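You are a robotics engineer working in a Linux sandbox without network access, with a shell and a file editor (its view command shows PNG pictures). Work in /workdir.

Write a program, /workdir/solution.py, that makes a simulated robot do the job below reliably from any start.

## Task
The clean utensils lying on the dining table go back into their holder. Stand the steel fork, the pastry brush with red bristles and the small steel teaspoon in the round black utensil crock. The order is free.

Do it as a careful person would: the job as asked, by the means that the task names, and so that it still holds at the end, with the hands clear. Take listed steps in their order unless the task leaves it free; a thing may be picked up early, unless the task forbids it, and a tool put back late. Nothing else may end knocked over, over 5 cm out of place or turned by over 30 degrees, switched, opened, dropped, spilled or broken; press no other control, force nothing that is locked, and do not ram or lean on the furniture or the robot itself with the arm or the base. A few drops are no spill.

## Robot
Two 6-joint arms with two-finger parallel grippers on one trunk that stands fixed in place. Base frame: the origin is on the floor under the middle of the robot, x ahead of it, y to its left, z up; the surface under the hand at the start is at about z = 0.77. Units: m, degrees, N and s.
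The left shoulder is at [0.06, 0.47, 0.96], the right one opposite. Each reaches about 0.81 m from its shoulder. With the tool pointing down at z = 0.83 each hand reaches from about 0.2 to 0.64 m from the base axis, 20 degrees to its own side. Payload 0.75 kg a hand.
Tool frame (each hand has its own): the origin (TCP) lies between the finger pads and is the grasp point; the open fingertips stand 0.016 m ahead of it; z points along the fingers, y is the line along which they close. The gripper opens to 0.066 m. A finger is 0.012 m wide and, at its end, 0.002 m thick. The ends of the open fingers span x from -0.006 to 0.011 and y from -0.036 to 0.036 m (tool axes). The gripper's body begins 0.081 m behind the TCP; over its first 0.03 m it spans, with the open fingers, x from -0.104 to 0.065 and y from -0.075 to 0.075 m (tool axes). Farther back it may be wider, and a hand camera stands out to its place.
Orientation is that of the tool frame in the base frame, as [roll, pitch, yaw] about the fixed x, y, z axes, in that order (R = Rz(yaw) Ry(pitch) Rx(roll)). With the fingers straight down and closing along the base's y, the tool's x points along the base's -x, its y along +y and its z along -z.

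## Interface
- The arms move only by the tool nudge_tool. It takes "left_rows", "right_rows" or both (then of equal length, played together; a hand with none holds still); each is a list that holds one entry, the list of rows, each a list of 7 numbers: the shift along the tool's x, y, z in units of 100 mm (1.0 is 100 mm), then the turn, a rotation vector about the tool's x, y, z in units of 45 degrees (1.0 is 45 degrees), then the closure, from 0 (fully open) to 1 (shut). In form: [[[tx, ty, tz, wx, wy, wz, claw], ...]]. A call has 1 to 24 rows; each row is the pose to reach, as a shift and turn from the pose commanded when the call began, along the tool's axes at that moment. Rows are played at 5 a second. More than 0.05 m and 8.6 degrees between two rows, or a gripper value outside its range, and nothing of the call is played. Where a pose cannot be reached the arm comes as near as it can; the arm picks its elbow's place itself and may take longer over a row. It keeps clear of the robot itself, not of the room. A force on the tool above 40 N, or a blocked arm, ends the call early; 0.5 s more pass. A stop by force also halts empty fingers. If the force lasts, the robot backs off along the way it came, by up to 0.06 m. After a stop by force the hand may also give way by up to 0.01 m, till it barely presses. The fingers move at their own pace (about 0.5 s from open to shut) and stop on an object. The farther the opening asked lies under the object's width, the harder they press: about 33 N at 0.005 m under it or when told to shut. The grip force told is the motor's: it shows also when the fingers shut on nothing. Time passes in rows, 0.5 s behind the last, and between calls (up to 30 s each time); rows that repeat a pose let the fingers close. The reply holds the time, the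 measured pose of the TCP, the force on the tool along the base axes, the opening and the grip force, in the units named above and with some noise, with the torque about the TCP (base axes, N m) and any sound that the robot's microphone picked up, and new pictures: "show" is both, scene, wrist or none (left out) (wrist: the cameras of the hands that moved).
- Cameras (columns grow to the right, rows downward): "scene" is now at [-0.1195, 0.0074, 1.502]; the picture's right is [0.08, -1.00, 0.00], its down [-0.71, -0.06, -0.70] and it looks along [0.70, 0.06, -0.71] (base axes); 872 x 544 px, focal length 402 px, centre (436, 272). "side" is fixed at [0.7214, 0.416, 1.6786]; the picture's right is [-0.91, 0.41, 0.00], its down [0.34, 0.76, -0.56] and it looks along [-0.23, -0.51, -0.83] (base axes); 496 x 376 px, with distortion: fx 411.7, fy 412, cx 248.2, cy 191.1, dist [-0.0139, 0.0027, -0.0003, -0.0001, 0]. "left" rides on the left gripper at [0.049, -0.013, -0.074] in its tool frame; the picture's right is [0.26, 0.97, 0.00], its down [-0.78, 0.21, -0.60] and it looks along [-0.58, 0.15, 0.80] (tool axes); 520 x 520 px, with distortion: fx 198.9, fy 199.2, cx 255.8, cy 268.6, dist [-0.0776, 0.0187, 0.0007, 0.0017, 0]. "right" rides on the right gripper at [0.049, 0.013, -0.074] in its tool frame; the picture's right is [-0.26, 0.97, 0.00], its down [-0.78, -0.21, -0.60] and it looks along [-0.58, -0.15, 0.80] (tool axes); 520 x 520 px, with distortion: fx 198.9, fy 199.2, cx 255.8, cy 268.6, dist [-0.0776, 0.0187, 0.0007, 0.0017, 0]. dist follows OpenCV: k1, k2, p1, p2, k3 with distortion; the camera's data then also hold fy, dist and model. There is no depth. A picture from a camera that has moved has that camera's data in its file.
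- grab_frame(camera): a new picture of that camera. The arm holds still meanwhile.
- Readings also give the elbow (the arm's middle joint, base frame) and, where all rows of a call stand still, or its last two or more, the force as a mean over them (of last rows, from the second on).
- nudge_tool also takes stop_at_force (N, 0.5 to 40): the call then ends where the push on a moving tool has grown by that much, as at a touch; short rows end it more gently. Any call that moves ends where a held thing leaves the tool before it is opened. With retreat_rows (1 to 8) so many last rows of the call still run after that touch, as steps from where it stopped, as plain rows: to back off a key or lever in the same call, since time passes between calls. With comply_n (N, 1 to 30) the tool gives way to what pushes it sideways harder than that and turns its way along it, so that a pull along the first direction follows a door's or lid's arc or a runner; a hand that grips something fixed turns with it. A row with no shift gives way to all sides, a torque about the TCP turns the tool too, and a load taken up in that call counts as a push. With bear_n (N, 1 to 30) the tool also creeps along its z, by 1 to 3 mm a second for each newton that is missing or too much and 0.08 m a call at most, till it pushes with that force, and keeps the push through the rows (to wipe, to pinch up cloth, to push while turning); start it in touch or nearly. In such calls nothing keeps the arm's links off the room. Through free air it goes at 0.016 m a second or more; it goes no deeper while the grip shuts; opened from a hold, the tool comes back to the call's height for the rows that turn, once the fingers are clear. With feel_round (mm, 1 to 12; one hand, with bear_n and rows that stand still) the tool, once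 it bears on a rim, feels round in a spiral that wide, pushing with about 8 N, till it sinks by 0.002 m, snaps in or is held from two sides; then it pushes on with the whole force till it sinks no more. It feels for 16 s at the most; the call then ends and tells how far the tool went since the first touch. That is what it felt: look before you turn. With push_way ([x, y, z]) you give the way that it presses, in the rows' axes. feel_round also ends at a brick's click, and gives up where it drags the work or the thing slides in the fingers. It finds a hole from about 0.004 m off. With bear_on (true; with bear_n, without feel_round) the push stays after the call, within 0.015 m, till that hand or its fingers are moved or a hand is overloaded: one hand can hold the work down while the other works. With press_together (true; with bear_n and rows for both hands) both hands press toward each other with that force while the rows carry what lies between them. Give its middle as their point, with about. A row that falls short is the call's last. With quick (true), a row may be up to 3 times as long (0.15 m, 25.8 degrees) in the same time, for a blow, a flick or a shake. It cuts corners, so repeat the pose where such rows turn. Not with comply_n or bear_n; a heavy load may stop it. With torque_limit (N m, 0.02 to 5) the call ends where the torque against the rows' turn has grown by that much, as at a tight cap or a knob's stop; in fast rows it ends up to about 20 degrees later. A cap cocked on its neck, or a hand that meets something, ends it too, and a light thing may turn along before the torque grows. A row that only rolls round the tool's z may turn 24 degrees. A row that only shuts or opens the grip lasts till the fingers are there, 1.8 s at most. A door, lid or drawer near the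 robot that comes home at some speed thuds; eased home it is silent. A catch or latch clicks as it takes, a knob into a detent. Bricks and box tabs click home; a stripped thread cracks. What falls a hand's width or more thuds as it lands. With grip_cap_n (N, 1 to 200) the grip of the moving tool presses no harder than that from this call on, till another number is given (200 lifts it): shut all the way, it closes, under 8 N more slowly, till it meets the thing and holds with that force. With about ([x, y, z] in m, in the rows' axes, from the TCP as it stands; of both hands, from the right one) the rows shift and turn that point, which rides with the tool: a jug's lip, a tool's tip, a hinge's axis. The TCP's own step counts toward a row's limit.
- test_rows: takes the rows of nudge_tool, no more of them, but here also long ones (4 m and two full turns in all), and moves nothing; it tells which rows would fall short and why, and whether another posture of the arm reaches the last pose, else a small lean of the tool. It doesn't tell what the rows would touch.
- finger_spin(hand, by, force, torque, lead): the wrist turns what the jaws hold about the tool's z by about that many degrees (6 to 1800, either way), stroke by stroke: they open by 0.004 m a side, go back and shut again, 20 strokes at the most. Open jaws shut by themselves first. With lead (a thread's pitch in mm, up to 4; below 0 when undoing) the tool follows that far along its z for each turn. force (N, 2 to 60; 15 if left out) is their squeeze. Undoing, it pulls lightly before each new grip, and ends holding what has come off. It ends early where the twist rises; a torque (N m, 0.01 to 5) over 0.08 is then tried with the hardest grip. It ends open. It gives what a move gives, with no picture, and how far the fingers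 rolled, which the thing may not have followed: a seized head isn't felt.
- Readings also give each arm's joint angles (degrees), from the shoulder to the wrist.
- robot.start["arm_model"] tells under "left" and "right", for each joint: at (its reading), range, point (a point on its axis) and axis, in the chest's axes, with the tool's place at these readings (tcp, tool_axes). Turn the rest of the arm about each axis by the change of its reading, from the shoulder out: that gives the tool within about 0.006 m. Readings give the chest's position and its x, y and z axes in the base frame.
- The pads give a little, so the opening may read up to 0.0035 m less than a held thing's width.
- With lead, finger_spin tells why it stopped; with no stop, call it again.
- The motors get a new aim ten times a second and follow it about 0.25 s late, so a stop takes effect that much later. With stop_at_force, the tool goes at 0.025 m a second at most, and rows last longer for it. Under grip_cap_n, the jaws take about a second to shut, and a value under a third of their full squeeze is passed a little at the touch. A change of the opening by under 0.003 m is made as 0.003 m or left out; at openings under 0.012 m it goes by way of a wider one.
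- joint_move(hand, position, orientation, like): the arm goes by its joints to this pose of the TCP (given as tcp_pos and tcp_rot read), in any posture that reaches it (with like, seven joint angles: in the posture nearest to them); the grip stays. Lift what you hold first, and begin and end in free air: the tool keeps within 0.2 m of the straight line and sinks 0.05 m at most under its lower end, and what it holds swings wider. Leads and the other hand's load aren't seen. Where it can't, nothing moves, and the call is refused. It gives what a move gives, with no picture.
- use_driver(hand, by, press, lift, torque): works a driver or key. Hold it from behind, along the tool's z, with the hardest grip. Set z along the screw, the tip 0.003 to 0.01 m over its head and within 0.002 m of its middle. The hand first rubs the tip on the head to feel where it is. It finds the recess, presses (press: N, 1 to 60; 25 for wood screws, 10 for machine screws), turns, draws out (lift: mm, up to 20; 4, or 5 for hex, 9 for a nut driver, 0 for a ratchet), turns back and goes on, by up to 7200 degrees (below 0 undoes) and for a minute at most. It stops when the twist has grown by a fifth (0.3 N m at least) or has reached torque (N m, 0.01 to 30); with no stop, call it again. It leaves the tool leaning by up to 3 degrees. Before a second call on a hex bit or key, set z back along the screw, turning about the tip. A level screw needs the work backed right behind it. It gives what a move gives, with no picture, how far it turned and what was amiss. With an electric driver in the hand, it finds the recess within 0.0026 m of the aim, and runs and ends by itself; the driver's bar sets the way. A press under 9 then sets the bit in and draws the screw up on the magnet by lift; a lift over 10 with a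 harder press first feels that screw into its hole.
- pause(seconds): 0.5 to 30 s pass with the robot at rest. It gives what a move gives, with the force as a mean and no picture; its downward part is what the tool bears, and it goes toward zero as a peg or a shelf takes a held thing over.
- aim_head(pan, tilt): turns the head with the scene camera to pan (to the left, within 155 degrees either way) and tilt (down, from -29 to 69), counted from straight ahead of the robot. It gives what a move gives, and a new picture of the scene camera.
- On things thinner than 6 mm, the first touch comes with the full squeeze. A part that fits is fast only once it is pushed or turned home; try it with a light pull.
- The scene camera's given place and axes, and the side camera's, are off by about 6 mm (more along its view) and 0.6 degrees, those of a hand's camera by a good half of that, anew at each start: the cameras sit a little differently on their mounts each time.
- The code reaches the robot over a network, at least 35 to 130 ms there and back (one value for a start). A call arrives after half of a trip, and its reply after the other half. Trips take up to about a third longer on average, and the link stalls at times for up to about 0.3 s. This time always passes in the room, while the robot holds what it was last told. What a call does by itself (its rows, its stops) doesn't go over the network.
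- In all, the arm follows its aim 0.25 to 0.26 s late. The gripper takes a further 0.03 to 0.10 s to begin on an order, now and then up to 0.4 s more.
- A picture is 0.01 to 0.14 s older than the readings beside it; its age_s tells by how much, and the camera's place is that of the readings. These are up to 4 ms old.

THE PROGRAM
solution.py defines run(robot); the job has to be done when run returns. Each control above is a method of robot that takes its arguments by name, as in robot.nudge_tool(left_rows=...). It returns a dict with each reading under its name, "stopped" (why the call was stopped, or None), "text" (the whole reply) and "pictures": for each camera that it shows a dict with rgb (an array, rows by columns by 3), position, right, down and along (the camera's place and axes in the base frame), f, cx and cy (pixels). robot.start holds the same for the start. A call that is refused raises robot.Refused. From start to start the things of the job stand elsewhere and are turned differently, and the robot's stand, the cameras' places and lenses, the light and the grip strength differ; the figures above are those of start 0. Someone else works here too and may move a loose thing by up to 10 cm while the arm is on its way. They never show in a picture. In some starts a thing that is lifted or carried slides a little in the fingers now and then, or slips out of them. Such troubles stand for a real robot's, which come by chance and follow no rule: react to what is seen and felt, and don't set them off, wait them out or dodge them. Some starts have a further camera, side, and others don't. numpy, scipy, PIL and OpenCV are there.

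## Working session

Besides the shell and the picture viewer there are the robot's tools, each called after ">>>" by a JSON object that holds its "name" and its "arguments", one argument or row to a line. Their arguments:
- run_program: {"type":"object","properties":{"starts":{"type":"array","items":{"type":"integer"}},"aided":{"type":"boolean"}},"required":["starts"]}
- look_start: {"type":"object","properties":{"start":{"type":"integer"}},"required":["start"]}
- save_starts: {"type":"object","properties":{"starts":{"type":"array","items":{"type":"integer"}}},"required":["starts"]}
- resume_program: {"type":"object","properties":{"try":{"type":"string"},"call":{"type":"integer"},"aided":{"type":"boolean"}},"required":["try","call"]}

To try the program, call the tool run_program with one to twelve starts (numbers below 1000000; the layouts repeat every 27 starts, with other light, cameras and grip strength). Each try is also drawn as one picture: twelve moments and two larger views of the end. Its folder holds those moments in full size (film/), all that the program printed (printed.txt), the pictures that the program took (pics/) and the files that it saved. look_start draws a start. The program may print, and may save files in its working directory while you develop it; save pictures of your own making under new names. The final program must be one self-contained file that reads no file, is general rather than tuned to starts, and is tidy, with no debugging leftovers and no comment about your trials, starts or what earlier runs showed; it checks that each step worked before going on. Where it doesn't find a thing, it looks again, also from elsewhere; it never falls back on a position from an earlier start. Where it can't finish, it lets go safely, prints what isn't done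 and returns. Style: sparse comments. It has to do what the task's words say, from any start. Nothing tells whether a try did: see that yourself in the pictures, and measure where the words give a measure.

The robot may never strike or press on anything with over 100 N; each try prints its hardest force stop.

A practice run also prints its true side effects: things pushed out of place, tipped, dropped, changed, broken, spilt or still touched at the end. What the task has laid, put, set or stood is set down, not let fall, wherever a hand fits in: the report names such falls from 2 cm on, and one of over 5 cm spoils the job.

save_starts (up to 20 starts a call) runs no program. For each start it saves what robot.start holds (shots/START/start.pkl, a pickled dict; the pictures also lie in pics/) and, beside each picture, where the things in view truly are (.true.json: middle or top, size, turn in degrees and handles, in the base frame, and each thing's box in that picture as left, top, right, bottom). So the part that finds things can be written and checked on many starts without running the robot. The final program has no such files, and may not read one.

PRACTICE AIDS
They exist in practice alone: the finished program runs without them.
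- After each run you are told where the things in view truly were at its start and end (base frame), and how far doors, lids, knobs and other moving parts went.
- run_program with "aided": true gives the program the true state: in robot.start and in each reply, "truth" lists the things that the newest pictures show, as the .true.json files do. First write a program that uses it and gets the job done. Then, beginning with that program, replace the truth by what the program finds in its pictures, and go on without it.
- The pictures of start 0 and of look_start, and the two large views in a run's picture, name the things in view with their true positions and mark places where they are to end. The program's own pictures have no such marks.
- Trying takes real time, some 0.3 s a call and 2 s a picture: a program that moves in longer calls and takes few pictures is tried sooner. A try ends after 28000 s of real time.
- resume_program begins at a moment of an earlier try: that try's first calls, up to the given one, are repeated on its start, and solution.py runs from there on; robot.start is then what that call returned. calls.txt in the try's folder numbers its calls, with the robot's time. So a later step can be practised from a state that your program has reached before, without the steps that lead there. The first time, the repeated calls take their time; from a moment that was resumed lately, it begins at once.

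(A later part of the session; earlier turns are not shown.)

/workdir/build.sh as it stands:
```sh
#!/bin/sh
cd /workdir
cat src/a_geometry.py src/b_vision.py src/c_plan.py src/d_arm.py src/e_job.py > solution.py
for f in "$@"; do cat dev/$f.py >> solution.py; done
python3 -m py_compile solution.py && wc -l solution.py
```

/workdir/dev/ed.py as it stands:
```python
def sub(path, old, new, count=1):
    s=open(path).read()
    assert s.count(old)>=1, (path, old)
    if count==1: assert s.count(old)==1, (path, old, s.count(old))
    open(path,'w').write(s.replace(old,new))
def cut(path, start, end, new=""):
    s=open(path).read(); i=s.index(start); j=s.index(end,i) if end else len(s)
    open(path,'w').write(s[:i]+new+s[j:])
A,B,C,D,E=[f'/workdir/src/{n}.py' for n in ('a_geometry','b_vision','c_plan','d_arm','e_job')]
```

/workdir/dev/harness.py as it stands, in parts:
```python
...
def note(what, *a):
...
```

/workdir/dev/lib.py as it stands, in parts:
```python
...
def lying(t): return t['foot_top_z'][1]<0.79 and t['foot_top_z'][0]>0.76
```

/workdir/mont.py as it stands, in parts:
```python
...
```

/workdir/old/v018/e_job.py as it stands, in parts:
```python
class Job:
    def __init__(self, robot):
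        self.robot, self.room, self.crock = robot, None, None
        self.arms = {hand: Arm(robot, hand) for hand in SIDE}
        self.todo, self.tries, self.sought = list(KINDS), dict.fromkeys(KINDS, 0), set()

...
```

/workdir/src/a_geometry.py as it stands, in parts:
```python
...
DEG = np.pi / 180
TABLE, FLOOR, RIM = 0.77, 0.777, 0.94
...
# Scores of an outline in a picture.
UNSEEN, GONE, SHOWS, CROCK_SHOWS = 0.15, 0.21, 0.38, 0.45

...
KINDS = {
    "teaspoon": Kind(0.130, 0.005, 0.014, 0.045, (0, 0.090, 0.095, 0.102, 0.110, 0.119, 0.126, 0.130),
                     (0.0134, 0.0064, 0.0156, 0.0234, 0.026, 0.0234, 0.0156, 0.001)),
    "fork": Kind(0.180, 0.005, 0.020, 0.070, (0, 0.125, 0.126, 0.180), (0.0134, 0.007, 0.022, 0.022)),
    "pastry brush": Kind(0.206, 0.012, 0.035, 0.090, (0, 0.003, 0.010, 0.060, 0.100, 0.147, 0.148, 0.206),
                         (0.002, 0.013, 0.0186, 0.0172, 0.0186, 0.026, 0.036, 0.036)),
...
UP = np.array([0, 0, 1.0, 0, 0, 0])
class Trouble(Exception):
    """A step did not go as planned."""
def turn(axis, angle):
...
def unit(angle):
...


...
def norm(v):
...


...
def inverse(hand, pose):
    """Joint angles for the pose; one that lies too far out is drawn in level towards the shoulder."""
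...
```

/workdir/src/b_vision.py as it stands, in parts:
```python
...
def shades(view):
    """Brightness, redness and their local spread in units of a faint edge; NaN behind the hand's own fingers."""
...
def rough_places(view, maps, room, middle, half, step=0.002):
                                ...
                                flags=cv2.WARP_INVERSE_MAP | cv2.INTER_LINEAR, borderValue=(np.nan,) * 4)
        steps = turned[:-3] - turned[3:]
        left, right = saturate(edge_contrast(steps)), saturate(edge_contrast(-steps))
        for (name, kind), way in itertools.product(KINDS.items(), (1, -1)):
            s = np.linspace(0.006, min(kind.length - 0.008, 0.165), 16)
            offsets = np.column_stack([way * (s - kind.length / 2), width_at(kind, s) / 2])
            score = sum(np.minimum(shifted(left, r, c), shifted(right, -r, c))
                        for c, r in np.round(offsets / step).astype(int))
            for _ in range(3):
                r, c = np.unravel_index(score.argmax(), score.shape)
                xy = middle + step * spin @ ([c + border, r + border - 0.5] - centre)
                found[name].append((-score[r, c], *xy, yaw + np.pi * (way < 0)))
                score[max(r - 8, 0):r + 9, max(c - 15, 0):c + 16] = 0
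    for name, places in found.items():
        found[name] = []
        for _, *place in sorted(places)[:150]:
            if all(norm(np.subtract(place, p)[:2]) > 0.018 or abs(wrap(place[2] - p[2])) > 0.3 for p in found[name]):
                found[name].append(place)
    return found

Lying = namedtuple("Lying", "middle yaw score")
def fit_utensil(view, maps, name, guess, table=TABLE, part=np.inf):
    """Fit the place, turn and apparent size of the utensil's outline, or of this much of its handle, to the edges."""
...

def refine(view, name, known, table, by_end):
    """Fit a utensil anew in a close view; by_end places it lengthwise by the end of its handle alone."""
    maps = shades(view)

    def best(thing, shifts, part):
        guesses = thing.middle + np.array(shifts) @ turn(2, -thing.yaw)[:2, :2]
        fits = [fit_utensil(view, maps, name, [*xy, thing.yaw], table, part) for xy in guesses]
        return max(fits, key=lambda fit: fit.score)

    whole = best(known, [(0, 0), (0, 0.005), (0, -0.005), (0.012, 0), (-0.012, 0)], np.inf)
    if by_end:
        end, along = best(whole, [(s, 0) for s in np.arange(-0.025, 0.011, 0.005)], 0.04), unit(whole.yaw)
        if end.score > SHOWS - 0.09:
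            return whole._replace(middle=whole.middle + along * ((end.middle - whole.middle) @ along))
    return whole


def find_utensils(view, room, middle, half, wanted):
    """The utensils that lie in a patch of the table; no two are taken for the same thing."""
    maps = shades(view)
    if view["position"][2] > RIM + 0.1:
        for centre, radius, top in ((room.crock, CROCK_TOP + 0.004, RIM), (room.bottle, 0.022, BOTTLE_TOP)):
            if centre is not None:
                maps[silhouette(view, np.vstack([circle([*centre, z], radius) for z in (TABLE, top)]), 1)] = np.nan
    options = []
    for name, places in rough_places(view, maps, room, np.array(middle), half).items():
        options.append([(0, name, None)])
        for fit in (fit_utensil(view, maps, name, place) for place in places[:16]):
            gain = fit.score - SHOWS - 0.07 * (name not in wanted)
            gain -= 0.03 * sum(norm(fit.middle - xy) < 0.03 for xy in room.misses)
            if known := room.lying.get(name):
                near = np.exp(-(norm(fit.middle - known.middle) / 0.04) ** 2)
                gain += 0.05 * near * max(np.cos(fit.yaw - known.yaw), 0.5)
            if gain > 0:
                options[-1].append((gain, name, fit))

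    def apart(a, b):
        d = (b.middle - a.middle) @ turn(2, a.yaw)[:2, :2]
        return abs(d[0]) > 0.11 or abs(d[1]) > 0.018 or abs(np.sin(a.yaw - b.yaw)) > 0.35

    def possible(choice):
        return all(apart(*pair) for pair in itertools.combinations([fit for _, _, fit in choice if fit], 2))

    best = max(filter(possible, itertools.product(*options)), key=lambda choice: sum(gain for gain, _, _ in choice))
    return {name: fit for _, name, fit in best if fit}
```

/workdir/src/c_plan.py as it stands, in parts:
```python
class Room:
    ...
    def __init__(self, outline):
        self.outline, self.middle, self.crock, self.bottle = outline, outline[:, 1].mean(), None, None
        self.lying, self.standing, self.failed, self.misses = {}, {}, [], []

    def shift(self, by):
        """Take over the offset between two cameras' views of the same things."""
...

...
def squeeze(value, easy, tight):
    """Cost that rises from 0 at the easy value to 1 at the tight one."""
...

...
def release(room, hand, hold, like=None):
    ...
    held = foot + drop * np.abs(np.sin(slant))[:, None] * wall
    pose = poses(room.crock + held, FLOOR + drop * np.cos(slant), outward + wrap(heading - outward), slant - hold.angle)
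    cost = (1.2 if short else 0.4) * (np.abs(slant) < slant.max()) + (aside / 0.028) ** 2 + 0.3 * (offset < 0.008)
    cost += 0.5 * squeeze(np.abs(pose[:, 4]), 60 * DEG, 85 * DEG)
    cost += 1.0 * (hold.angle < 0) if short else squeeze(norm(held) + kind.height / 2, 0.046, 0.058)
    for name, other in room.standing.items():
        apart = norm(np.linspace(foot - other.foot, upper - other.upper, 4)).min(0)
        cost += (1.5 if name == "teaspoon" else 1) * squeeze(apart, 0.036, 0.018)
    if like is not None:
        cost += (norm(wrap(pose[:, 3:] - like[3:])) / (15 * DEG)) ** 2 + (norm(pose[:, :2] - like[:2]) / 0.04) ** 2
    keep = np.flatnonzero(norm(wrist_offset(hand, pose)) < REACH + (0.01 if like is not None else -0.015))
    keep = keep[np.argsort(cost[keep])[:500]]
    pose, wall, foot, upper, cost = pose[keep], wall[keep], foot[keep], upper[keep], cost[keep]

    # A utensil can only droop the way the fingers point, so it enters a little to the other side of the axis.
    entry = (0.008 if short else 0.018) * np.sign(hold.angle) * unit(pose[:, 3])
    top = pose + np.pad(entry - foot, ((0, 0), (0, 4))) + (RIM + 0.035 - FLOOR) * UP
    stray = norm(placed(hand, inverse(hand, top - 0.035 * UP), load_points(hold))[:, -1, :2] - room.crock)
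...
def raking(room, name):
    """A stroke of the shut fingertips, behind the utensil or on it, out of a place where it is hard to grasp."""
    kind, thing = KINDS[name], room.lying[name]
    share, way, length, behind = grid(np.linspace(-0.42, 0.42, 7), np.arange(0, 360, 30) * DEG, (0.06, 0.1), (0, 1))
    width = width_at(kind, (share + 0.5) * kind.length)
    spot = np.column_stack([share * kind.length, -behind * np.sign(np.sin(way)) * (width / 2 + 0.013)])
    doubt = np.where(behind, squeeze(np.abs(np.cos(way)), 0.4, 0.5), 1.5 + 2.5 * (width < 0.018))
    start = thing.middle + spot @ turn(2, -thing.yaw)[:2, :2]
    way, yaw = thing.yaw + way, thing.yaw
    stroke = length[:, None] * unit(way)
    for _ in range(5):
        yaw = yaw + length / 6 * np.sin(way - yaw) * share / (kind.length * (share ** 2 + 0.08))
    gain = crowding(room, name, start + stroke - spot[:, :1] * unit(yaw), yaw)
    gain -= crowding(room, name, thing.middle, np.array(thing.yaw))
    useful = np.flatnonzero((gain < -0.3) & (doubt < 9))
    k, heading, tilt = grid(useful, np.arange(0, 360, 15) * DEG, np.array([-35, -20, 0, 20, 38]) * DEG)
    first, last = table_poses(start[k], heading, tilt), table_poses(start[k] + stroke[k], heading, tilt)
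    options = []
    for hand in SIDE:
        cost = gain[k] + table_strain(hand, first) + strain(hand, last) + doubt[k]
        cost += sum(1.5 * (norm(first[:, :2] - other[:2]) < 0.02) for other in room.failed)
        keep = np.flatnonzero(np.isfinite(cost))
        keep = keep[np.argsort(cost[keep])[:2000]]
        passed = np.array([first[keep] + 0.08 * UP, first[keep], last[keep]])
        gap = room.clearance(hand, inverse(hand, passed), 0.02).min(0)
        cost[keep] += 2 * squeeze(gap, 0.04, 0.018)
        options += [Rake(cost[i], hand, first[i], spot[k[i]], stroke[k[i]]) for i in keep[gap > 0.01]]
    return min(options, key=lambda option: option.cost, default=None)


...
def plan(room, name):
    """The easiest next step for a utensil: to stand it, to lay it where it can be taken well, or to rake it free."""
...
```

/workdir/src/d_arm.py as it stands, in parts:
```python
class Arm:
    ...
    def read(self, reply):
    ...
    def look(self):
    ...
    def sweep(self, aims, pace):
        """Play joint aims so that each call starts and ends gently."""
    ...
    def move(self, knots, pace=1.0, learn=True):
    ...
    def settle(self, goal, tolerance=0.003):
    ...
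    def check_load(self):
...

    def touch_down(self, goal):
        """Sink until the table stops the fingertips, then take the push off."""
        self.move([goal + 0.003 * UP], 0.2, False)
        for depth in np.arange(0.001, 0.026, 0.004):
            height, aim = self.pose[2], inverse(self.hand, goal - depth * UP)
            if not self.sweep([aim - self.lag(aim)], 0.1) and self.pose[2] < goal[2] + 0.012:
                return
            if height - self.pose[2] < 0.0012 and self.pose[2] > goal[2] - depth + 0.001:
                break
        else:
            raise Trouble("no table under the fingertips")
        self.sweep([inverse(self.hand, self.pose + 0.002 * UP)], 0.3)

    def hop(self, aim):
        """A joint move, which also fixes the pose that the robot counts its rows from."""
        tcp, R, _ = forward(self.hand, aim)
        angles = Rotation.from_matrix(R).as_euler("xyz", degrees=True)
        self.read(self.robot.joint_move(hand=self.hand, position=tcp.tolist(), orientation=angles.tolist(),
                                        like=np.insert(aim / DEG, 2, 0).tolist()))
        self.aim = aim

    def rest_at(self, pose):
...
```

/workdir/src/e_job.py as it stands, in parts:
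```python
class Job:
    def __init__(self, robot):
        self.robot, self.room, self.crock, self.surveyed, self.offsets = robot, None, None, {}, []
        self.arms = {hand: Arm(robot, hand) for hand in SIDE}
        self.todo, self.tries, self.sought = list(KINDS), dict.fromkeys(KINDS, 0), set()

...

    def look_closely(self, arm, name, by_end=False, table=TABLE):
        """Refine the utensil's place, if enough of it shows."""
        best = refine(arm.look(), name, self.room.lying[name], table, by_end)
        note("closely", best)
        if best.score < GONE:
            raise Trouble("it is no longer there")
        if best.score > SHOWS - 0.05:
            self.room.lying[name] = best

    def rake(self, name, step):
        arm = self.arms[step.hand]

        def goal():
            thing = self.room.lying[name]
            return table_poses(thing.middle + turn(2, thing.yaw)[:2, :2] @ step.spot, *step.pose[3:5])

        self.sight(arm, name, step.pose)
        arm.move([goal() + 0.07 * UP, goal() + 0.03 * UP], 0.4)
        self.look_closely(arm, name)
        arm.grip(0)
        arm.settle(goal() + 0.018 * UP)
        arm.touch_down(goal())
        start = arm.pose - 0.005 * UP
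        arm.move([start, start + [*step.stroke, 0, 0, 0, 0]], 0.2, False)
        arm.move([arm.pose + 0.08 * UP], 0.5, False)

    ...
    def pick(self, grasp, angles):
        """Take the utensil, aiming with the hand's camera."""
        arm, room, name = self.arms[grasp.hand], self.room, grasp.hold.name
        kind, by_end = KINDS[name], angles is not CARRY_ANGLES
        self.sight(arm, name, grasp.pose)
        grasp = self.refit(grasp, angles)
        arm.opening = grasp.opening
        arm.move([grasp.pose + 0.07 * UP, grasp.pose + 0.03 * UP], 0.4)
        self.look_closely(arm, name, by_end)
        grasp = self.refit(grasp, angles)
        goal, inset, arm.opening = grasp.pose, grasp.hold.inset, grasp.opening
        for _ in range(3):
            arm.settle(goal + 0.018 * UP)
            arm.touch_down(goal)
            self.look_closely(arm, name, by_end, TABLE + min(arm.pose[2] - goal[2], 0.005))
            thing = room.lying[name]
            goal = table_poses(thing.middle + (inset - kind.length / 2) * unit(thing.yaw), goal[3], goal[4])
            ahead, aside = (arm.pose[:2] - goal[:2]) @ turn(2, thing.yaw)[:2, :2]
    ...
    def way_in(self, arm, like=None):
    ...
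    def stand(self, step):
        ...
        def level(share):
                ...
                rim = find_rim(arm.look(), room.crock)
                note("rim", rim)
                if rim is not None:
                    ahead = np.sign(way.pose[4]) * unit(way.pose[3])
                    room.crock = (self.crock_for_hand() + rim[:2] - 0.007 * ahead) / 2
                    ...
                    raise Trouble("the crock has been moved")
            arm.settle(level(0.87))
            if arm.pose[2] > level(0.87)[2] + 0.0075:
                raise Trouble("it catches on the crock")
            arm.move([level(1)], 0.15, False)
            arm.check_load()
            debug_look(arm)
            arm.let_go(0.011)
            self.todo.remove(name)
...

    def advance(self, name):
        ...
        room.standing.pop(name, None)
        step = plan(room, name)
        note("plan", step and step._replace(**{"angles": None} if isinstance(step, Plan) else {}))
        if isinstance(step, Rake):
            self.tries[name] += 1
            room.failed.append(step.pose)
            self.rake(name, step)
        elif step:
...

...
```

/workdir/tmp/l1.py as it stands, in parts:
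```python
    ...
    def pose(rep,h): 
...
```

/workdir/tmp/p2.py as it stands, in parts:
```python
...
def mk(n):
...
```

```bash
cd /workdir; cat tmp/cl3.py; ls dev tmp | head -150; cat dev/tr.sh
```

```text
exec(open('/workdir/dev/lib.py').read())
cases=[c for c in pickle.load(open('tmp/close.pkl','rb')) if c['old']['score']<0.33]
ims=[]
for c in cases:
    v=wrist_view(c['p']); im=v['rgb'][...,::-1].copy(); k=Lying(**c['known']); name=c['name']; kind=KINDS[name]
    maps=shades(v)
    def best(thing, shifts, part):
        guesses = thing.middle + np.array(shifts) @ turn(2, -thing.yaw)[:2, :2]
        return max([fit_utensil(v, maps, name, [*xy, thing.yaw], c['table'], part) for xy in guesses], key=lambda fit: fit.score)
    whole=best(k,[(0, 0), (0, 0.005), (0, -0.005), (0.012, 0), (-0.012, 0)], np.inf)
    end=best(whole, [(s, 0) for s in np.arange(-0.025, 0.011, 0.005)], 0.04)
    tip=lambda f:f.middle-kind.length/2*unit(f.yaw)
    B=turn(2,k.yaw)[:2,:2]
    print(c['run'],c['p']['n'],name[:2],c['by_end'],'GONE' if c['moved']>0.01 else '    ','z%.3f'%v['pose'][2],'whole %.2f end %.2f'%(whole.score,end.score),np.round((tip(whole)-tip(k))@B*1e3),np.round((tip(end)-tip(k))@B*1e3),'dyaw %.0f %.0f'%((whole.yaw-k.yaw)/DEG,(end.yaw-k.yaw)/DEG))
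dev:
aided.py
cam.py
data.py
e1.py
e10.py
e11.py
e12.py
e13.py
e2.py
e3.py
e4.py
e5.py
e6.py
e7.py
e8.py
e9.py
ed.py
explib.py
explib2.py
harness.py
held.py
hist.py
j.py
kin.py
land.py
lib.py
rimset.py
rooms.pkl
tr.sh
v.sh
x1.py

tmp:
c1.py
c2.py
c3.py
c4.py
c5.py
cal.pkl
cal.py
cal2.py
cal3.pkl
cal3.py
cal4.py
cl.py
cl2.py
cl3.py
close.pkl
cr.py
dr.py
end1.py
end2.py
end3.py
ends.pkl
f1.py
f2.py
h1.py
h2.py
held_te.pkl
ins.py
l1.py
l1.txt
m.png
m1.png
m2.png
m3.png
mc.py
mc.txt
ms.py
o1.py
o2.py
o3.py
p1.py
p2.out
p2.py
p3.py
p5.py
p6.py
pa.txt
pb.txt
r1.py
r2.py
r3.py
reg.py
rimset.pkl
sh.py
t.py
unused.py
v1.py
v2.py
v3.py
v4.py
v5.py
v6.py
v7.py
v8.py
v9.py
w.py
#!/bin/sh
# usage: tr.sh run from to
awk -v a=$2 -v b=$3 '/^[0-9]/{n=$1} n>=a&&n<=b' /workdir/runs/$1/trace.txt | sed -e 's/grab_frame {.camera.: .\(.\)[a-z]*.}/pic-\1/; s/aim_head {[^}]*}//; s/; the commanded pose.*//; s/ *[0-9.]*s$//; s/(the readings.*//; s/rows /r/; s/^\([0-9]*\) \(stand\|relay\|survey\)>\(pick>\)\?/\1 /' | awk '/^ /{printf " miss%s", substr($0,14); next} {printf "\n%s", $0} END{print ""}' | sed -e 's/deg.*//; s/  */ /g' | cut -c1-210
```

```bash
cd /workdir; cp -r src old/v022_src; python3 tmp/cl3.py; cat dev/harness.py
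```

```text
029_start243 7 te False GONE z0.802 whole 0.13 end 0.11 [13.  2.] [-13.  -2.] dyaw -2 -2
029_start249 8 te False GONE z0.804 whole 0.07 end 0.17 [-11.   7.] [-26.   5.] dyaw -1 0
029_start251 24 te False GONE z0.805 whole 0.10 end 0.20 [-0. -1.] [-18.   2.] dyaw -5 -7
029_start259 7 te False GONE z0.805 whole 0.16 end 0.49 [-22.  20.] [-69.  21.] dyaw -4 -0
029_start260 58 te True      z0.776 whole 0.31 end 0.47 [1. 2.] [1. 2.] dyaw -1 0
029_start261 7 te False GONE z0.806 whole 0.10 end 0.18 [-11.  -0.] [-31.   3.] dyaw -5 -8
029_start261 41 te True      z0.804 whole 0.21 end 0.54 [ 2. -1.] [ 2. -1.] dyaw -1 -1
029_start261 48 te True      z0.771 whole 0.13 end 0.18 [-17.  10.] [-10.  10.] dyaw 1 1
030_start271 129 pa False      z0.774 whole 0.29 end 0.24 [-17.  -7.] [13. -2.] dyaw 2 -0
030_start275 38 te True      z0.780 whole 0.32 end 0.42 [-6.  2.] [-6.  2.] dyaw 0 -1
030_start277 7 te False GONE z0.803 whole 0.10 end 0.15 [6. 1.] [-8. 21.] dyaw 3 -3
030_start283 7 te False GONE z0.803 whole 0.18 end 0.62 [-25.  16.] [-63.  15.] dyaw 0 -1
030_start283 47 te True      z0.780 whole 0.32 end 0.48 [-6.  5.] [-6.  5.] dyaw 0 -1
030_start289 116 pa True      z0.780 whole 0.32 end 0.46 [-3. -2.] [-2.  1.] dyaw 0 -2
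030_start296 7 te False GONE z0.803 whole 0.12 end 0.17 [ 20. -15.] [ 36. -35.] dyaw -7 6
030_start296 124 pa True      z0.778 whole 0.26 end 0.50 [8. 2.] [-3.  2.] dyaw 0 -1
031_start297 7 te False GONE z0.804 whole 0.15 end 0.19 [44. -0.] [43. -0.] dyaw -2 -1
031_start299 7 te False GONE z0.804 whole 0.12 end 0.15 [ 5. 13.] [-20.  27.] dyaw -10 -14
031_start303 86 fo True      z0.774 whole 0.31 end 0.33 [-1.  2.] [-1.  2.] dyaw 0 -1
031_start306 35 te True GONE z0.802 whole 0.16 end 0.52 [-17.   1.] [-43.  -0.] dyaw 1 0
031_start309 7 te False GONE z0.804 whole 0.11 end 0.11 [6. 7.] [-3. 11.] dyaw -2 -3
031_start313 42 te True      z0.782 whole 0.30 end 0.49 [-0. -2.] [-0. -2.] dyaw 1 1
031_start317 31 te True GONE z0.803 whole 0.19 end 0.54 [27. -6.] [54. -8.] dyaw -1 1
031_start317 174 pa True      z0.776 whole 0.32 end 0.46 [9. 3.] [-2.  1.] dyaw -1 -0
032_start326 25 te False GONE z0.802 whole 0.13 end 0.15 [ 21. -12.] [ 21. -12.] dyaw 6 8
032_start326 186 pa False      z0.782 whole 0.31 end 0.43 [5. 3.] [-27.   3.] dyaw -2 0
032_start332 30 te True GONE z0.804 whole 0.13 end 0.26 [12. 20.] [29. 20.] dyaw -4 -6
032_start332 165 pa True      z0.806 whole 0.33 end 0.60 [6. 1.] [-15.  -0.] dyaw -0 0
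032_start332 170 pa True      z0.777 whole 0.19 end 0.48 [-1. -0.] [-17.  -0.] dyaw 0 1
032_start340 30 te True      z0.804 whole 0.30 end 0.49 [-1. -1.] [-2. -1.] dyaw -0 -1
032_start340 35 te True      z0.778 whole 0.31 end 0.44 [-6. -1.] [-5. -1.] dyaw -1 -1
032_start342 37 te True      z0.772 whole 0.14 end 0.21 [3. 4.] [3. 5.] dyaw 3 3
032_start342 52 te True      z0.774 whole 0.31 end 0.57 [ 1. -1.] [ 1. -1.] dyaw 0 -0
032_start348 29 te True      z0.803 whole 0.29 end 0.46 [ 1. -0.] [ 1. -0.] dyaw -0 -0
032_start348 35 te True      z0.774 whole 0.19 end 0.37 [ 1. -1.] [ 1. -0.] dyaw -0 -0
032_start348 44 te True      z0.804 whole 0.30 end 0.47 [2. 0.] [1. 0.] dyaw 0 0
032_start348 50 te True      z0.775 whole 0.19 end 0.38 [ 1. -0.] [1. 0.] dyaw -1 -1
032_start348 79 te True      z0.803 whole 0.32 end 0.49 [1. 0.] [1. 0.] dyaw 1 1
032_start348 85 te True      z0.774 whole 0.24 end 0.43 [1. 1.] [1. 1.] dyaw 0 0
032_start348 96 te True      z0.803 whole 0.31 end 0.48 [1. 0.] [ 1. -0.] dyaw 0 1
032_start348 102 te True      z0.774 whole 0.24 end 0.43 [1. 1.] [1. 1.] dyaw 0 1
032_start348 188 fo True      z0.807 whole 0.24 end 0.48 [ 1. -1.] [ 1. -1.] dyaw 1 1
032_start348 194 fo True      z0.774 whole 0.22 end 0.42 [ 1. -0.] [ 1. -0.] dyaw -0 -0
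033_start359 31 te True GONE z0.807 whole 0.16 end 0.24 [-5. 17.] [-36.  16.] dyaw 3 1
033_start378 7 te False GONE z0.804 whole 0.13 end 0.16 [27.  1.] [35.  1.] dyaw -3 -3
033_start380 29 te True GONE z0.805 whole 0.16 end 0.24 [  1. -10.] [ 1. -9.] dyaw -1 -4
033_start386 7 te False GONE z0.803 whole 0.14 end 0.22 [ 8. -2.] [22. -1.] dyaw 8 12
033_start459 7 te False GONE z0.803 whole 0.12 end 0.18 [22.  2.] [53.  2.] dyaw -2 -4
036_start553 29 te True GONE z0.805 whole 0.14 end 0.15 [ -6. -15.] [-51. -28.] dyaw 4 15
036_start554 7 te False GONE z0.802 whole 0.10 end 0.15 [21. -7.] [ -5. -36.] dyaw 0 9
036_start555 51 te True GONE z0.804 whole 0.12 end 0.17 [-5. -7.] [-44.  13.] dyaw -2 -5
036_start556 30 te True      z0.806 whole 0.32 end 0.47 [-1. -2.] [-2. -1.] dyaw -0 -1
036_start556 35 te True      z0.782 whole 0.29 end 0.45 [4. 1.] [-8. -1.] dyaw -2 -1
036_start558 30 te True      z0.805 whole 0.20 end 0.51 [-0. -2.] [-0. -2.] dyaw -1 -1
036_start558 45 te True      z0.773 whole 0.19 end 0.49 [ 2. -1.] [ 2. -1.] dyaw -1 -1
036_start558 72 te True      z0.800 whole 0.32 end 0.61 [ 3. -2.] [ 3. -2.] dyaw 0 0
036_start558 78 te True      z0.773 whole 0.17 end 0.46 [ 4. -3.] [ 4. -3.] dyaw -1 1
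036_start558 173 te True      z0.803 whole 0.20 end 0.50 [ 0. -1.] [ 0. -1.] dyaw -0 -0
036_start558 208 te True      z0.804 whole 0.23 end 0.49 [-1. -2.] [-1. -2.] dyaw -0 -1
036_start558 215 te True      z0.771 whole 0.16 end 0.23 [-2. 10.] [-18.  11.] dyaw -1 -3
036_start558 251 te True      z0.773 whole 0.16 end 0.36 [-11.   8.] [ 2. -2.] dyaw 2 1
036_start558 260 te True      z0.805 whole 0.24 end 0.51 [-1. -2.] [-2. -2.] dyaw -1 -1
036_start558 267 te True      z0.771 whole 0.13 end 0.21 [-17.   7.] [-17.   7.] dyaw 1 1


import pickle, time, traceback
_TRACE = open("trace.txt", "w")
_LOG = []


def trace(*a):
    print(*a, file=_TRACE, flush=True)


def note(what, *a):
    def f(x):
        if isinstance(x, dict): return "{" + " ".join(k[:2] + f(v) for k, v in x.items()) + "}"
        if isinstance(x, Lying): return "(%.3f %.3f y%.0f s%.2f)" % (*x.middle, wrap(x.yaw) / DEG, x.score)
        if isinstance(x, Hold): return "%s in%.1f b%.0f" % (x.name[:2], x.inset * 1000, x.angle / DEG)
        if isinstance(x, Grasp): return "%s c%.1f %s %s op%.0f sl%.0f" % (x.hand[0], x.cost, f(x.pose), f(x.hold), x.opening * 1000, x.slack * 1000)
        if isinstance(x, Release): return "c%.1f %s foot%s head%s" % (x.cost, f(x.pose), np.round(x.foot * 1000), np.round(x.upper * 1000))
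        if isinstance(x, (Plan, Rake)): return " ".join(map(f, x))
        if isinstance(x, np.ndarray) and len(x) == 6: return "[%.4f %.4f %.4f h%.0f t%.0f]" % (*x[:3], *wrap(x[3:5]) / DEG)
        if isinstance(x, np.ndarray): return str(np.round(x, 4))
        if isinstance(x, (float, np.floating)): return "%.4f" % x
        return str(x)
    _LOG[-1].setdefault("data", {})[what] = [_plain(x) for x in a]
    trace("#", what, *map(f, a))


def debug_look(arm):
    arm.look()


def _plain(x):
    if isinstance(x, tuple) and hasattr(x, "_fields"): return {k: _plain(v) for k, v in x._asdict().items()}
    if isinstance(x, dict): return {k: _plain(v) for k, v in x.items()}
    return x


class _Proxy:
    Refused = None

    def __init__(self, robot):
        self._r, self.start, self.Refused, self.n = robot, robot.start, robot.Refused, 0
        self.job = None

    def __getattr__(self, name):
        def call(**kw):
            t = time.time()
            r = getattr(self._r, name)(**kw)
            self.n += 1
            stack = [f.name for f in traceback.extract_stack()[:-1]]
            where = ">".join(stack[stack.index("run") + 1:]) if "run" in stack else ""
            where = where.replace("run>", "").replace(">sweep>play", "").replace(">_logged_move>follow", "").replace(">play", "").replace("step>", "")
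            arms = {h: dict(aim=a.aim, way=a.way.copy(), bias=a.bias.copy(), opening=a.opening) for h, a in _JOB[0].arms.items()}
            for v in r.get("pictures", {}).values():
                v["truth"] = r.get("truth")
            _LOG.append(dict(n=self.n, name=name, where=where, kw=kw, arms=arms, todo=list(_JOB[0].todo), reply={k: v for k, v in r.items() if k != "pictures"}))
            hand = "left" if "left_rows" in kw else "right" if "right_rows" in kw else kw.get("hand")
            if hand:
                R = Rotation.from_euler("xyz", r[hand + "_tcp_rot"], degrees=True).as_matrix()
                p = pose_of(np.array(r[hand + "_tcp_pos"]), R)
                trace(self.n, where, hand[0], "t%.0f" % r["clock"], "rows", len(kw.get(hand + "_rows", [[]])[0]), "[%.4f %.4f %.4f] h%.0f t%.1f l%.1f" % (*p[:3], *p[3:] / DEG),
                      "F%.0f" % norm(np.array(r[hand + "_wrist_force"])), "w%.4f g%.0f" % (r[hand + "_width"], r[hand + "_grip_force"]),
                      r["stopped"] or "", r.get("sound", ""), "%.1fs" % (time.time() - t))
            else:
                T = r.get("truth") or []
                T = T["things"] if isinstance(T, dict) else T
                trace(self.n, where, name, kw, "; ".join("%s %s y%.0f z%s" % (x["name"][:2], x["centre"], x["yaw"], x["foot_top_z"]) for x in T if x["name"] in _JOB[0].todo[:1] or (x["name"] in KINDS and x["centre"][2] > 0.79)), "%.1fs" % (time.time() - t))
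            return r
        return call


_JOB, _run, _init, _move = [], run, Job.__init__, Arm.follow


def _job_init(self, robot):
    _init(self, robot)
    _JOB.append(self)


def _logged_move(self, knots, *a, **k):
    _move(self, knots, *a, **k)
    q = knots[-1]
    e = (self.pose - pose_of(*forward(self.hand, q)[:2]))
    _LOG[-1].update(goal=q, end_aim=self.aim, hand=self.hand)
    trace("      miss mm", np.round(e[:3] * 1000, 1), "deg", np.round(wrap(e[3:]) / DEG, 1))


Job.__init__, Arm.follow = _job_init, _logged_move


def run(robot):
    try:
        _run(_Proxy(robot))
    finally:
        pickle.dump(_LOG, open("log.pkl", "wb"))
```

```bash
cd /workdir; cat > tmp/e1.py <<'EOF'
exec(open('/workdir/dev/ed.py').read())
sub(D,'''        self.read(self.robot.joint_move(hand=self.hand, position=tcp.tolist(), orientation=angles.tolist(),
                                        like=np.insert(aim / DEG, 2, 0).tolist()))
        self.aim = aim
''','''        reply = self.robot.joint_move(hand=self.hand, position=tcp.tolist(), orientation=angles.tolist(),
                                      like=np.insert(aim / DEG, 2, 0).tolist())
        self.read(reply)
        self.aim = self.q if reply["stopped"] else aim
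''')
sub(D,'''    def touch_down(self, goal):
        """Sink until the table stops the fingertips, then take the push off."""''','''    def touch_down(self, goal, press=0.0):
        """Sink until the table stops the fingertips, then take the push off but for this much."""''')
sub(D,"self.sweep([inverse(self.hand, self.pose + 0.002 * UP)], 0.3)","self.sweep([inverse(self.hand, self.pose + (0.002 - press) * UP)], 0.3)")
cut(B,"def refine(","def find_utensils",'''def refine(view, name, known, table, by_end):
    """Fit a utensil anew in a close view; by_end places it lengthwise by the end of its handle alone."""
    maps, half = shades(view), KINDS[name].length / 2

    def best(thing, shifts, part):
        guesses = thing.middle + np.array(shifts) @ turn(2, -thing.yaw)[:2, :2]
        fits = [fit_utensil(view, maps, name, [*xy, thing.yaw], table, part) for xy in guesses]
        return max(fits, key=lambda fit: fit.score)

    whole = best(known, [(0, 0), (0, 0.005), (0, -0.005), (0.012, 0), (-0.012, 0)], np.inf)
    if not by_end:
        return whole
    end = best(whole, [(s, 0) for s in np.arange(-0.025, 0.011, 0.005)], 0.04)
    middle = end.middle + half * (unit(known.yaw) - unit(end.yaw))
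    # Glare may hide all but the handle's end.
    if whole.score < PART_SHOWS < end.score and norm(middle - known.middle) < 0.02:
        return Lying(middle, known.yaw, end.score)
    along = unit(whole.yaw) * (end.score > PART_SHOWS - 0.04)
    return whole._replace(middle=whole.middle + along * ((end.middle - whole.middle) @ along))


''')
sub(A,"UNSEEN, GONE, SHOWS, CROCK_SHOWS = 0.15, 0.21, 0.38, 0.45","UNSEEN, GONE, PART_SHOWS, SHOWS, CROCK_SHOWS = 0.15, 0.21, 0.33, 0.38, 0.45")
cut(E,"    def look_closely","    def rake",'''    def look_closely(self, arm, name, by_end, table=TABLE):
        """Refine the utensil's place, if enough of it shows; False if nothing does."""
        best = refine(arm.look(), name, self.room.lying[name], table, by_end)
        note("closely", best)
        if best.score > PART_SHOWS:
            self.room.lying[name] = best
        return best.score > GONE

    def close_in(self, arm, name, pose, by_end=False):
        """Come close and see that it is still there; as glare can hide it, each place is doubted only once."""
        place = self.room.lying[name].middle
        arm.move([pose + 0.07 * UP, pose + 0.03 * UP], 0.4)
        if not self.look_closely(arm, name, by_end) and all(norm(place - xy) > 0.015 for xy in self.doubted):
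            self.doubted.append(place)
            raise Trouble("it is no longer there")

''')
sub(E,'''        arm.move([goal() + 0.07 * UP, goal() + 0.03 * UP], 0.4)
        self.look_closely(arm, name)
''','''        self.close_in(arm, name, goal())
''')
sub(E,'''        arm.move([grasp.pose + 0.07 * UP, grasp.pose + 0.03 * UP], 0.4)
        self.look_closely(arm, name, by_end)
''','''        self.close_in(arm, name, grasp.pose, by_end)
''')
sub(E,'''        self.robot, self.room, self.crock, self.surveyed, self.offsets = robot, None, None, {}, []
''','''        self.robot, self.room, self.crock = robot, None, None
        self.surveyed, self.offsets, self.doubted = {}, [], []
''')
sub(E,'''        for _ in range(3):
            arm.settle(goal + 0.018 * UP)
            arm.touch_down(goal)
''','''        missed = sum(norm(room.lying[name].middle - xy) < 0.04 for xy in room.misses)
        for _ in range(3):
            arm.settle(goal + 0.018 * UP)
            arm.touch_down(goal, 0.003 * min(missed, 2))
''')
EOF
python3 tmp/e1.py; ./build.sh harness; cat tmp/p2.py; cat dev/lib.py; tail -30 runs/036_start557/trace.txt
```

```text
1356 solution.py
exec(open('/workdir/dev/lib.py').read())
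import time
rooms=pickle.load(open('/workdir/dev/rooms.pkl','rb'))
def mk(n):
    r=rooms[n]; T=layout(n)
    room=Room(r[0] if not isinstance(r,dict) else r['outline']); room.bottle=r[1] if not isinstance(r,dict) else r['bottle']
    room.crock=np.array(T['utensil crock']['centre'][:2])
    room.lying={k:Lying(np.array(T[k]['centre'][:2]),T[k]['yaw']*DEG,1) for k in KINDS}
    return room
if __name__=='__main__':
  for n in map(int,sys.argv[1:]):
    room=mk(n); print('== %d r %.3f'%(n,norm(room.crock-shoulder('right')[:2])))
    for name in KINDS:
        s='  %s '%name[:2]
        for _ in range(4):
            t0=time.time(); p=plan(room,name)
            if p is None: s+='NO PLAN'; break
            if isinstance(p,Rake):
                th=room.lying[name]; room.lying[name]=th._replace(middle=th.middle+p.stroke); s+='[rake] '; continue
            g=p.grasp; th=room.lying[name]
            s+='[%.1fs %s c%.1f/%.1f t%.0f b%.0f sk%.0f in%.0f r%.3f'%(time.time()-t0,g.hand[0],p.cost,g.cost,g.pose[4]/DEG,g.hold.angle/DEG,wrap(g.pose[3]-th.yaw+np.pi*(g.hold.angle<0))/DEG,g.hold.inset*1000,norm(wrist_offset(g.hand,g.pose)))
            park=np.array([0.27,-0.45*SIDE[g.hand],1.12,0,0,0])
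            try:
                route(room,g.hand,park,g.pose+0.09*UP,0.066)
                if p.taker:
                    c,pose=staging(room,g,p.taker,p.angles); yaw=pose[3]+np.pi*(g.hold.angle<0)
                    route(room,g.hand,g.pose+0.035*UP,pose+0.035*UP,0.012,g.hold)
                    room.lying[name]=Lying(pose[:2]+(KINDS[name].length/2-g.hold.inset)*unit(yaw),yaw,1); s+=' ->(%.2f %.2f %.0f)] '%(*room.lying[name].middle,wrap(yaw)/DEG)
                else:
                    r=release(room,g.hand,g.hold); q=inverse(g.hand,r.pose); foot=placed(g.hand,q,load_points(g.hold))[-1]
                    t0=time.time(); path=route(room,g.hand,g.pose+0.04*UP,r.top,0.012,g.hold)
                    s+='] rel c%.1f wall%.0f th%.0f lam%.0f off%.0f fall%.0f reach%.3f q%s %.1fs'%(r.cost,wrap(np.arctan2(*r.upper[::-1])-bearing(g.hand,room.crock))/DEG,r.pose[4]/DEG,(r.pose[4]+g.hold.angle)/DEG,norm(foot[:2]-room.crock)*1000,(foot[2]-FLOOR)*1000,norm(wrist_offset(g.hand,r.pose)),np.round(q[3:]/DEG).astype(int),time.time()-t0)
                    room.standing[name]=r; del room.lying[name]
                    route(room,g.hand,r.top,park,0.03)
                    break
            except Trouble as e: s+=' TROUBLE %s'%e; break
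        print(s,flush=True)
import sys; sys.path[:0]=['/workdir','/workdir/dev']
from data import *
from mont import mont
for _f in ('a_geometry','b_vision','c_plan'):
    exec(compile(open(f'/workdir/src/{_f}.py').read(),_f,'exec'))
def scene_files():
    import re
    out=[(int(re.search(r'start(\d+)',f).group(1)),f) for f in sorted(glob.glob('/workdir/runs/010_start*/pics/003_scene.png'))]
    return out+[(n,f'/workdir/shots/{n}/pics/000_scene.png') for n in range(40)]
def draw(im,view,pts,col,closed=True):
    cv2.polylines(im,[np.round(project(view,pts)*8).astype(np.int32)],closed,col,1,cv2.LINE_AA,3)
def ring(c,r,z): return np.column_stack([c+r*unit(np.linspace(0,6.283,40)),np.full(40,z)])
def wrist_view(p):
    v=load(p['file']); h=p['cam']; st=p['state']
    R=Rotation.from_euler('xyz',st[h+'_tcp_rot'],degrees=True).as_matrix(); t=np.array(st[h+'_tcp_pos'])
    v['fingers']=t+finger_solids(st[h+'_width'])@R.T; v['pose']=pose_of(t,R); v['jaws']=R[:2,1]
    return v
def lying(t): return t['foot_top_z'][1]<0.79 and t['foot_top_z'][0]>0.76
79 advance>stand>travel r t180 rows 19 [0.5621 -0.1055 1.1225] h-66 t-42.3 l42.2 F11 w0.0166 g32   12.6s
80 advance>stand>travel r t185 rows 19 [0.6406 -0.1775 1.1337] h-114 t-73.1 l-0.0 F8 w0.0166 g33   12.7s
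      miss mm [ 1.7 -0.8 -5.3] deg [-0.2  0.5 -0. ]
81 advance>stand>crock_moved grab_frame {'camera': 'scene'} te [0.793, 0.337, 0.772] y71 z[0.77, 0.775]; pa [0.636, -0.159, 1.054] y91 z[0.95, 1.158]; fo [0.674, -0.1, 0.86] y-139 z[0.774, 0.945] 3.5s
# crock [ 0.667 -0.132] 0.6388
82 advance>stand>move r t188 rows 14 [0.6400 -0.1779 1.0292] h-114 t-73.5 l0.5 F6 w0.0166 g33   10.4s
      miss mm [ 0.8 -1.7  1.2] deg [-0.3  0.1  0.5]
83 advance>stand>look grab_frame {'camera': 'right'} te [0.793, 0.337, 0.772] y71 z[0.77, 0.775]; pa [0.633, -0.159, 0.949] y86 z[0.846, 1.053]; fo [0.674, -0.1, 0.86] y-139 z[0.774, 0.945] 1.9s
# rim [ 0.6838 -0.124   0.945 ]
# release c1.4 [0.6414 -0.1682 0.9539 h-114 t-74] foot[-18. -14.] head[-36. -54.] pa in39.9 b65
84 advance>stand>move r t191 rows 8 [0.6397 -0.1686 0.9852] h-114 t-73.3 l0.1 F5 w0.0166 g32   6.8s
      miss mm [-1.7 -0.3  2.2] deg [0.  0.3 0.1]
85 advance>stand>look grab_frame {'camera': 'right'} te [0.793, 0.337, 0.772] y71 z[0.77, 0.775]; pa [0.631, -0.149, 0.906] y91 z[0.802, 1.009]; fo [0.674, -0.1, 0.86] y-139 z[0.774, 0.945] 1.8s
# rim [ 0.6794 -0.1324  0.951 ]
# release c1.3 [0.6391 -0.1724 0.9539 h-114 t-74] foot[-18. -14.] head[-36. -54.] pa in39.9 b65
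86 advance>stand>settle>move r t193 rows 5 [0.6397 -0.1715 0.9846] h-114 t-73.5 l0.1 F22 w0.0166 g33   4.9s
      miss mm [ 0.5  0.9 -1.4] deg [0.  0.1 0.1]
87 advance>stand>move r t196 rows 13 [0.6379 -0.1731 0.9624] h-114 t-73.6 l0.1 F5 w0.0166 g33   9.3s
      miss mm [-1.3 -0.7  0.5] deg [ 0.  -0.   0.1]
88 advance>stand>debug_look>look grab_frame {'camera': 'right'} te [0.793, 0.337, 0.772] y71 z[0.77, 0.775]; pa [0.628, -0.153, 0.883] y90 z[0.779, 0.987]; fo [0.674, -0.1, 0.86] y-139 z[0.774, 0.945] 2.6s
89 advance>stand>let_go>grip r t197 rows 3 [0.6380 -0.1730 0.9618] h-114 t-73.6 l0.0 F5 w0.0274 g0   4.4s
90 advance>stand>move r t200 rows 13 [0.6376 -0.1748 1.0605] h-114 t-73.4 l-0.4 F8 w0.0274 g0   9.0s
      miss mm [-0.4 -1.7 -1.3] deg [-0.2  0.2 -0.4]
91 clear_hands>travel r t204 rows 15 [0.4551 -0.3111 1.0924] h-58 t-37.2 l0.2 F18 w0.0274 g0   8.7s
92 clear_hands>travel r t208 rows 15 [0.2690 -0.4500 1.1208] h0 t0.1 l0.1 F12 w0.0274 g0   8.4s
      miss mm [-1.   0.   0.8] deg [0.1 0.1 0.1]
93 clear_hands>rest_at>hop r t209 rows 0 [0.2689 -0.4501 1.1204] h0 t0.1 l0.1 F6 w0.0274 g0   3.2s
94 survey aim_head {'pan': 0, 'tilt': 47} te [0.793, 0.337, 0.772] y71 z[0.77, 0.775]; pa [0.619, -0.163, 0.876] y70 z[0.774, 0.978]; fo [0.674, -0.1, 0.86] y-139 z[0.774, 0.945] 4.1s
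# survey [ 0.6665 -0.133 ] {te(0.804 0.342 y67 s0.53)} 0.6164
# plan None
```

```bash
cd /workdir; cat > tmp/e2.py <<'EOF'
exec(open('/workdir/dev/ed.py').read())
sub(C,"np.array([-35, -20, 0, 20, 38]) * DEG","np.array([-35, -20, 0, 20, 38, 48]) * DEG")
sub(C,"self.lying, self.standing, self.failed, self.misses = {}, {}, [], []","self.lying, self.standing, self.failed, self.misses, self.blocked = {}, {}, [], [], []")
sub(C,'''    if like is not None:
        cost += (norm(wrap''','''    cost += sum(3 * squeeze(norm(foot - spot), 0.025, 0.0) for spot in room.blocked)
    if like is not None:
        cost += (norm(wrap''')
sub(E,'''            arm.settle(level(0.87))
            if arm.pose[2] > level(0.87)[2] + 0.0075:
                raise Trouble("it catches on the crock")
            arm.move([level(1)], 0.15, False)
            arm.check_load()
''','''            for tries_left in (2, 1, 0):
                arm.settle(level(0.87))
                if arm.pose[2] > level(0.87)[2] + 0.0075:
                    raise Trouble("it catches on the crock")
                arm.move([level(1)], 0.15, False)
                arm.check_load()
                if arm.pose[2] < level(1)[2] + 0.015 or not tries_left:
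                    break
                # It rests on one of the others.
                room.blocked.append(way.foot)
                arm.move([level(0.78)], 0.3, False)
                way = self.way_in(arm, way.pose)
                arm.move([level(0.78), level(0.87)], 0.3)
''')
EOF
python3 tmp/e2.py; ./build.sh harness; cat > tmp/q1.py <<'EOF'
exec(open('/workdir/tmp/p2.py').read().split("if __name__")[0])
room=mk(17); 
for xy in ([0.804,0.342],[0.793,0.337],[0.78,0.33]):
    room.lying={'teaspoon':Lying(np.array(xy),67*DEG,1)}
    p=plan(room,'teaspoon'); print(xy, p and p[:5] if isinstance(p,Rake) else p and p.cost, p and p.pose[3:]/DEG if isinstance(p,Rake) else '')
EOF
python3 tmp/q1.py; grep -n "rake" runs/03*/trace.txt | cut -d: -f1 | uniq -c
```

```text
1365 solution.py
[0.804, 0.342] None 
[0.793, 0.337] (np.float64(11.459065132134238), 'left', array([0.77456386, 0.28596398, 0.77579713, 6.02138592, 0.83775804,
       0.        ]), array([-0.0546,  0.    ]), array([-0.02344387, -0.05523029])) [345.  48.   0.]
[0.78, 0.33] (np.float64(7.026067145098693), 'left', array([0.77548677, 0.31174681, 0.77579713, 5.75958653, 0.83775804,
       0.        ]), array([-0.0182,  0.    ]), array([-0.09205049,  0.03907311])) [330.  48.   0.]
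     14 runs/031_start314/trace.txt
     12 runs/032_start348/trace.txt
      4 runs/036_start557/trace.txt
     26 runs/036_start564/trace.txt
```

```bash
cd /workdir; cat > tmp/e3.py <<'EOF'
exec(open('/workdir/dev/ed.py').read())
sub(E,'''        step = plan(room, name)
''','''        step = plan(room, name)
        if step is None:
            # Far out, the head's camera may have misjudged its range.
            room.shift(-0.015 * unit(np.arctan2(*room.lying[name].middle[::-1])))
            step = plan(room, name)
''')
EOF
python3 tmp/e3.py; ./build.sh harness; cat dev/e12.py dev/e13.py; tail -5 runs/036_start557/calls.txt; cat runs/036_start557/printed.txt; dev/tr.sh 036_start557 1 20
```

```text
1369 solution.py


def _exp(robot):
    job = Job(robot)
    for _ in range(12):
        try:
            job.clear_hands()
            job.survey()
            if "teaspoon" not in job.todo:
                break
            job.advance("teaspoon")
        except (Trouble, robot.Refused) as trouble:
            print(str(trouble).split(";")[0])


_run = _exp


def _exp(robot):
    job = Job(robot)
    arm = min(job.arms.values(), key=lambda a: a.width)
    arm.opening = 0
    print(arm.hand, arm.pose[:3], arm.pose[3:] / DEG, arm.width)
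    def show():
        r = robot.grab_frame(camera=arm.hand)
        r2 = robot.grab_frame(camera="scene")
        for T in (r.get("truth"), r2.get("truth")):
            T = T["things"] if isinstance(T, dict) else T
            for t in T: print({k: t[k] for k in ("name", "centre", "yaw", "tilt", "foot_top_z")})
            print()
    show()
    arm.opening = arm.width + 0.011
    arm.play([arm.aim] * 3)
    show()


_run = _exp
90 200.4 s nudge_tool
91 204.2 s nudge_tool
92 207.8 s nudge_tool
93 208.6 s joint_move
94 209.6 s aim_head
teaspoon: it is no longer there
Not done: the teaspoon still lies on the table.

1 clear_hands>rest_at>hop r t2 r0 [0.2726 -0.4493 1.1166] h0 t-1.3 l-0.2 F11 w0.0659 g0
2 clear_hands>rest_at>hop l t4 r0 [0.2744 0.4506 1.1163] h0 t-0.7 l0.0 F14 w0.0659 g0
3 survey te [0.708, 0.308, 0.772] y71 z[0.77, 0.775]
# survey [ 0.6675 -0.132 ] {te(0.717 0.310 y67 s0.51) fo(0.479 0.015 y67 s0.59) pa(0.491 0.152 y172 s0.62)} 0.6675
# plan -0.1469 left [0.7355 0.3018 0.7753 h-30 t38] [-0. -0.0172] [-0.0921 0.0391]
4 advance>rake>sight>travel l t14 r22 [0.7351 0.3025 0.8653] h-30 t37.9 l0.1 F32 w0.0659 g0 miss [-0.4 0.8 -0. ] 
5 advance>rake>sight>look pic-l te [0.708, 0.308, 0.772] y71 z[0.77, 0.775]
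# sight (0.696 0.308 y72 s0.45)
6 advance>rake>move l t17 r12 [0.7129 0.3020 0.8037] h-30 t37.5 l0.0 F5 w0.0659 g0 miss [-1.7 1.2 -1.6] 
7 advance>rake>look_closely>look pic-l te [0.774, 0.33, 0.773] y72 z[0.77, 0.775]
# closely (0.724 0.297 y73 s0.15)
8 clear_hands>grip l t19 r3 [0.7128 0.3019 0.8032] h-30 t37.5 l0.0 F5 w0.0659 g0
9 clear_hands>move l t21 r7 [0.7120 0.3020 0.8506] h-30 t37.5 l-0.1 F9 w0.0659 g0 miss [-0.8 0.1 -2.6] 
10 clear_hands>travel l t26 r21 [0.2690 0.4487 1.1221] h-0 t0.4 l-0.4 F10 w0.0659 g0 miss [-1. -1.3 2.1] 
11 clear_hands>rest_at>hop l t26 r0 [0.2697 0.4500 1.1216] h-0 t0.1 l0.0 F7 w0.0659 g0
12 survey te [0.793, 0.337, 0.772] y71 z[0.77, 0.775]
# survey [ 0.6665 -0.132 ] {te(0.803 0.342 y67 s0.53) fo(0.479 0.015 y67 s0.59) pa(0.490 0.152 y172 s0.62)} 0.6698
# plan None
# plan 0.8668 r c0.9 [0.4526 -0.0474 0.7735 h67 t15] fo in20.0 b75 op35 sl12 None None
13 advance>stand>pick>sight>travel r t36 r20 [0.4524 -0.0486 0.8638] h67 t14.8 l0.1 F21 w0.0659 g0 miss [-0.2 -1.2 0.3] 
14 advance>stand>pick>sight>look pic-r te [0.793, 0.337, 0.772] y71 z[0.77, 0.775]
# sight (0.469 0.014 y68 s0.52)
# refit r c0.9 [0.4436 -0.0487 0.7735 h68 t15] fo in20.0 b75 op35 sl12
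15 advance>stand>pick>move r t39 r7 [0.4418 -0.0490 0.8046] h68 t14.8 l0.0 F5 w0.0349 g0 miss [-1.8 -0.2 1.1] 
16 advance>stand>pick>look_closely>look pic-r te [0.793, 0.337, 0.772] y71 z[0.77, 0.775]
# closely (0.472 0.011 y67 s0.48)
# refit r c0.9 [0.4458 -0.0515 0.7735 h67 t15] fo in20.0 b75 op35 sl12
17 advance>stand>pick>settle>move r t41 r3 [0.4458 -0.0524 0.7914] h67 t15.2 l0.1 F7 w0.0349 g0 miss [-0. -0.9 -0.1] 
18 advance>stand>pick>touch_down>move r t42 r4 [0.4459 -0.0523 0.7775] h67 t15.1 l0.2 F8 w0.0349 g0 miss [ 0. -0.8 1. ] 
19 advance>stand>pick>touch_down r t43 r3 [0.4462 -0.0522 0.7774] h68 t15.2 l0.1 F13 w0.0353 g0
20 advance>stand>pick>touch_down r t44 r2 [0.4460 -0.0523 0.7774] h68 t15.2 l0.2 F8 w0.0349 g0
```

>>> {"name": "resume_program", "arguments": {
  "try": "runs/036_start557",
  "call": 93,
  "aided": true
}}

```text
start 557: the program ran to its end; ended at 795 s after 255 calls; force stops 0; side effects: none; picture: runs/037_start557/film.png
truly, at the start (base frame, m): teaspoon middle [0.708, 0.308, 0.772], turned 71.0 degrees; utensil crock middle [0.657, -0.135, 0.855], turned 13.0 degrees; pastry brush middle [0.476, 0.15, 0.776], turned 172.0 degrees; fork middle [0.473, 0.013, 0.772], turned 67.0 degrees
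truly, at the end (base frame, m): teaspoon middle [0.793, 0.337, 0.772], turned 71.0 degrees; utensil crock middle [0.657, -0.135, 0.855], turned 13.0 degrees; pastry brush middle [0.619, -0.163, 0.876], turned 70.0 degrees; fork middle [0.674, -0.1, 0.86], turned -139.0 degrees
fork: it is not where it was seen
fork: it is not where it was seen
Not done: the teaspoon still lies on the table.
Not done: the fork is not to be seen.
Not done: the pastry brush is not to be seen.
```

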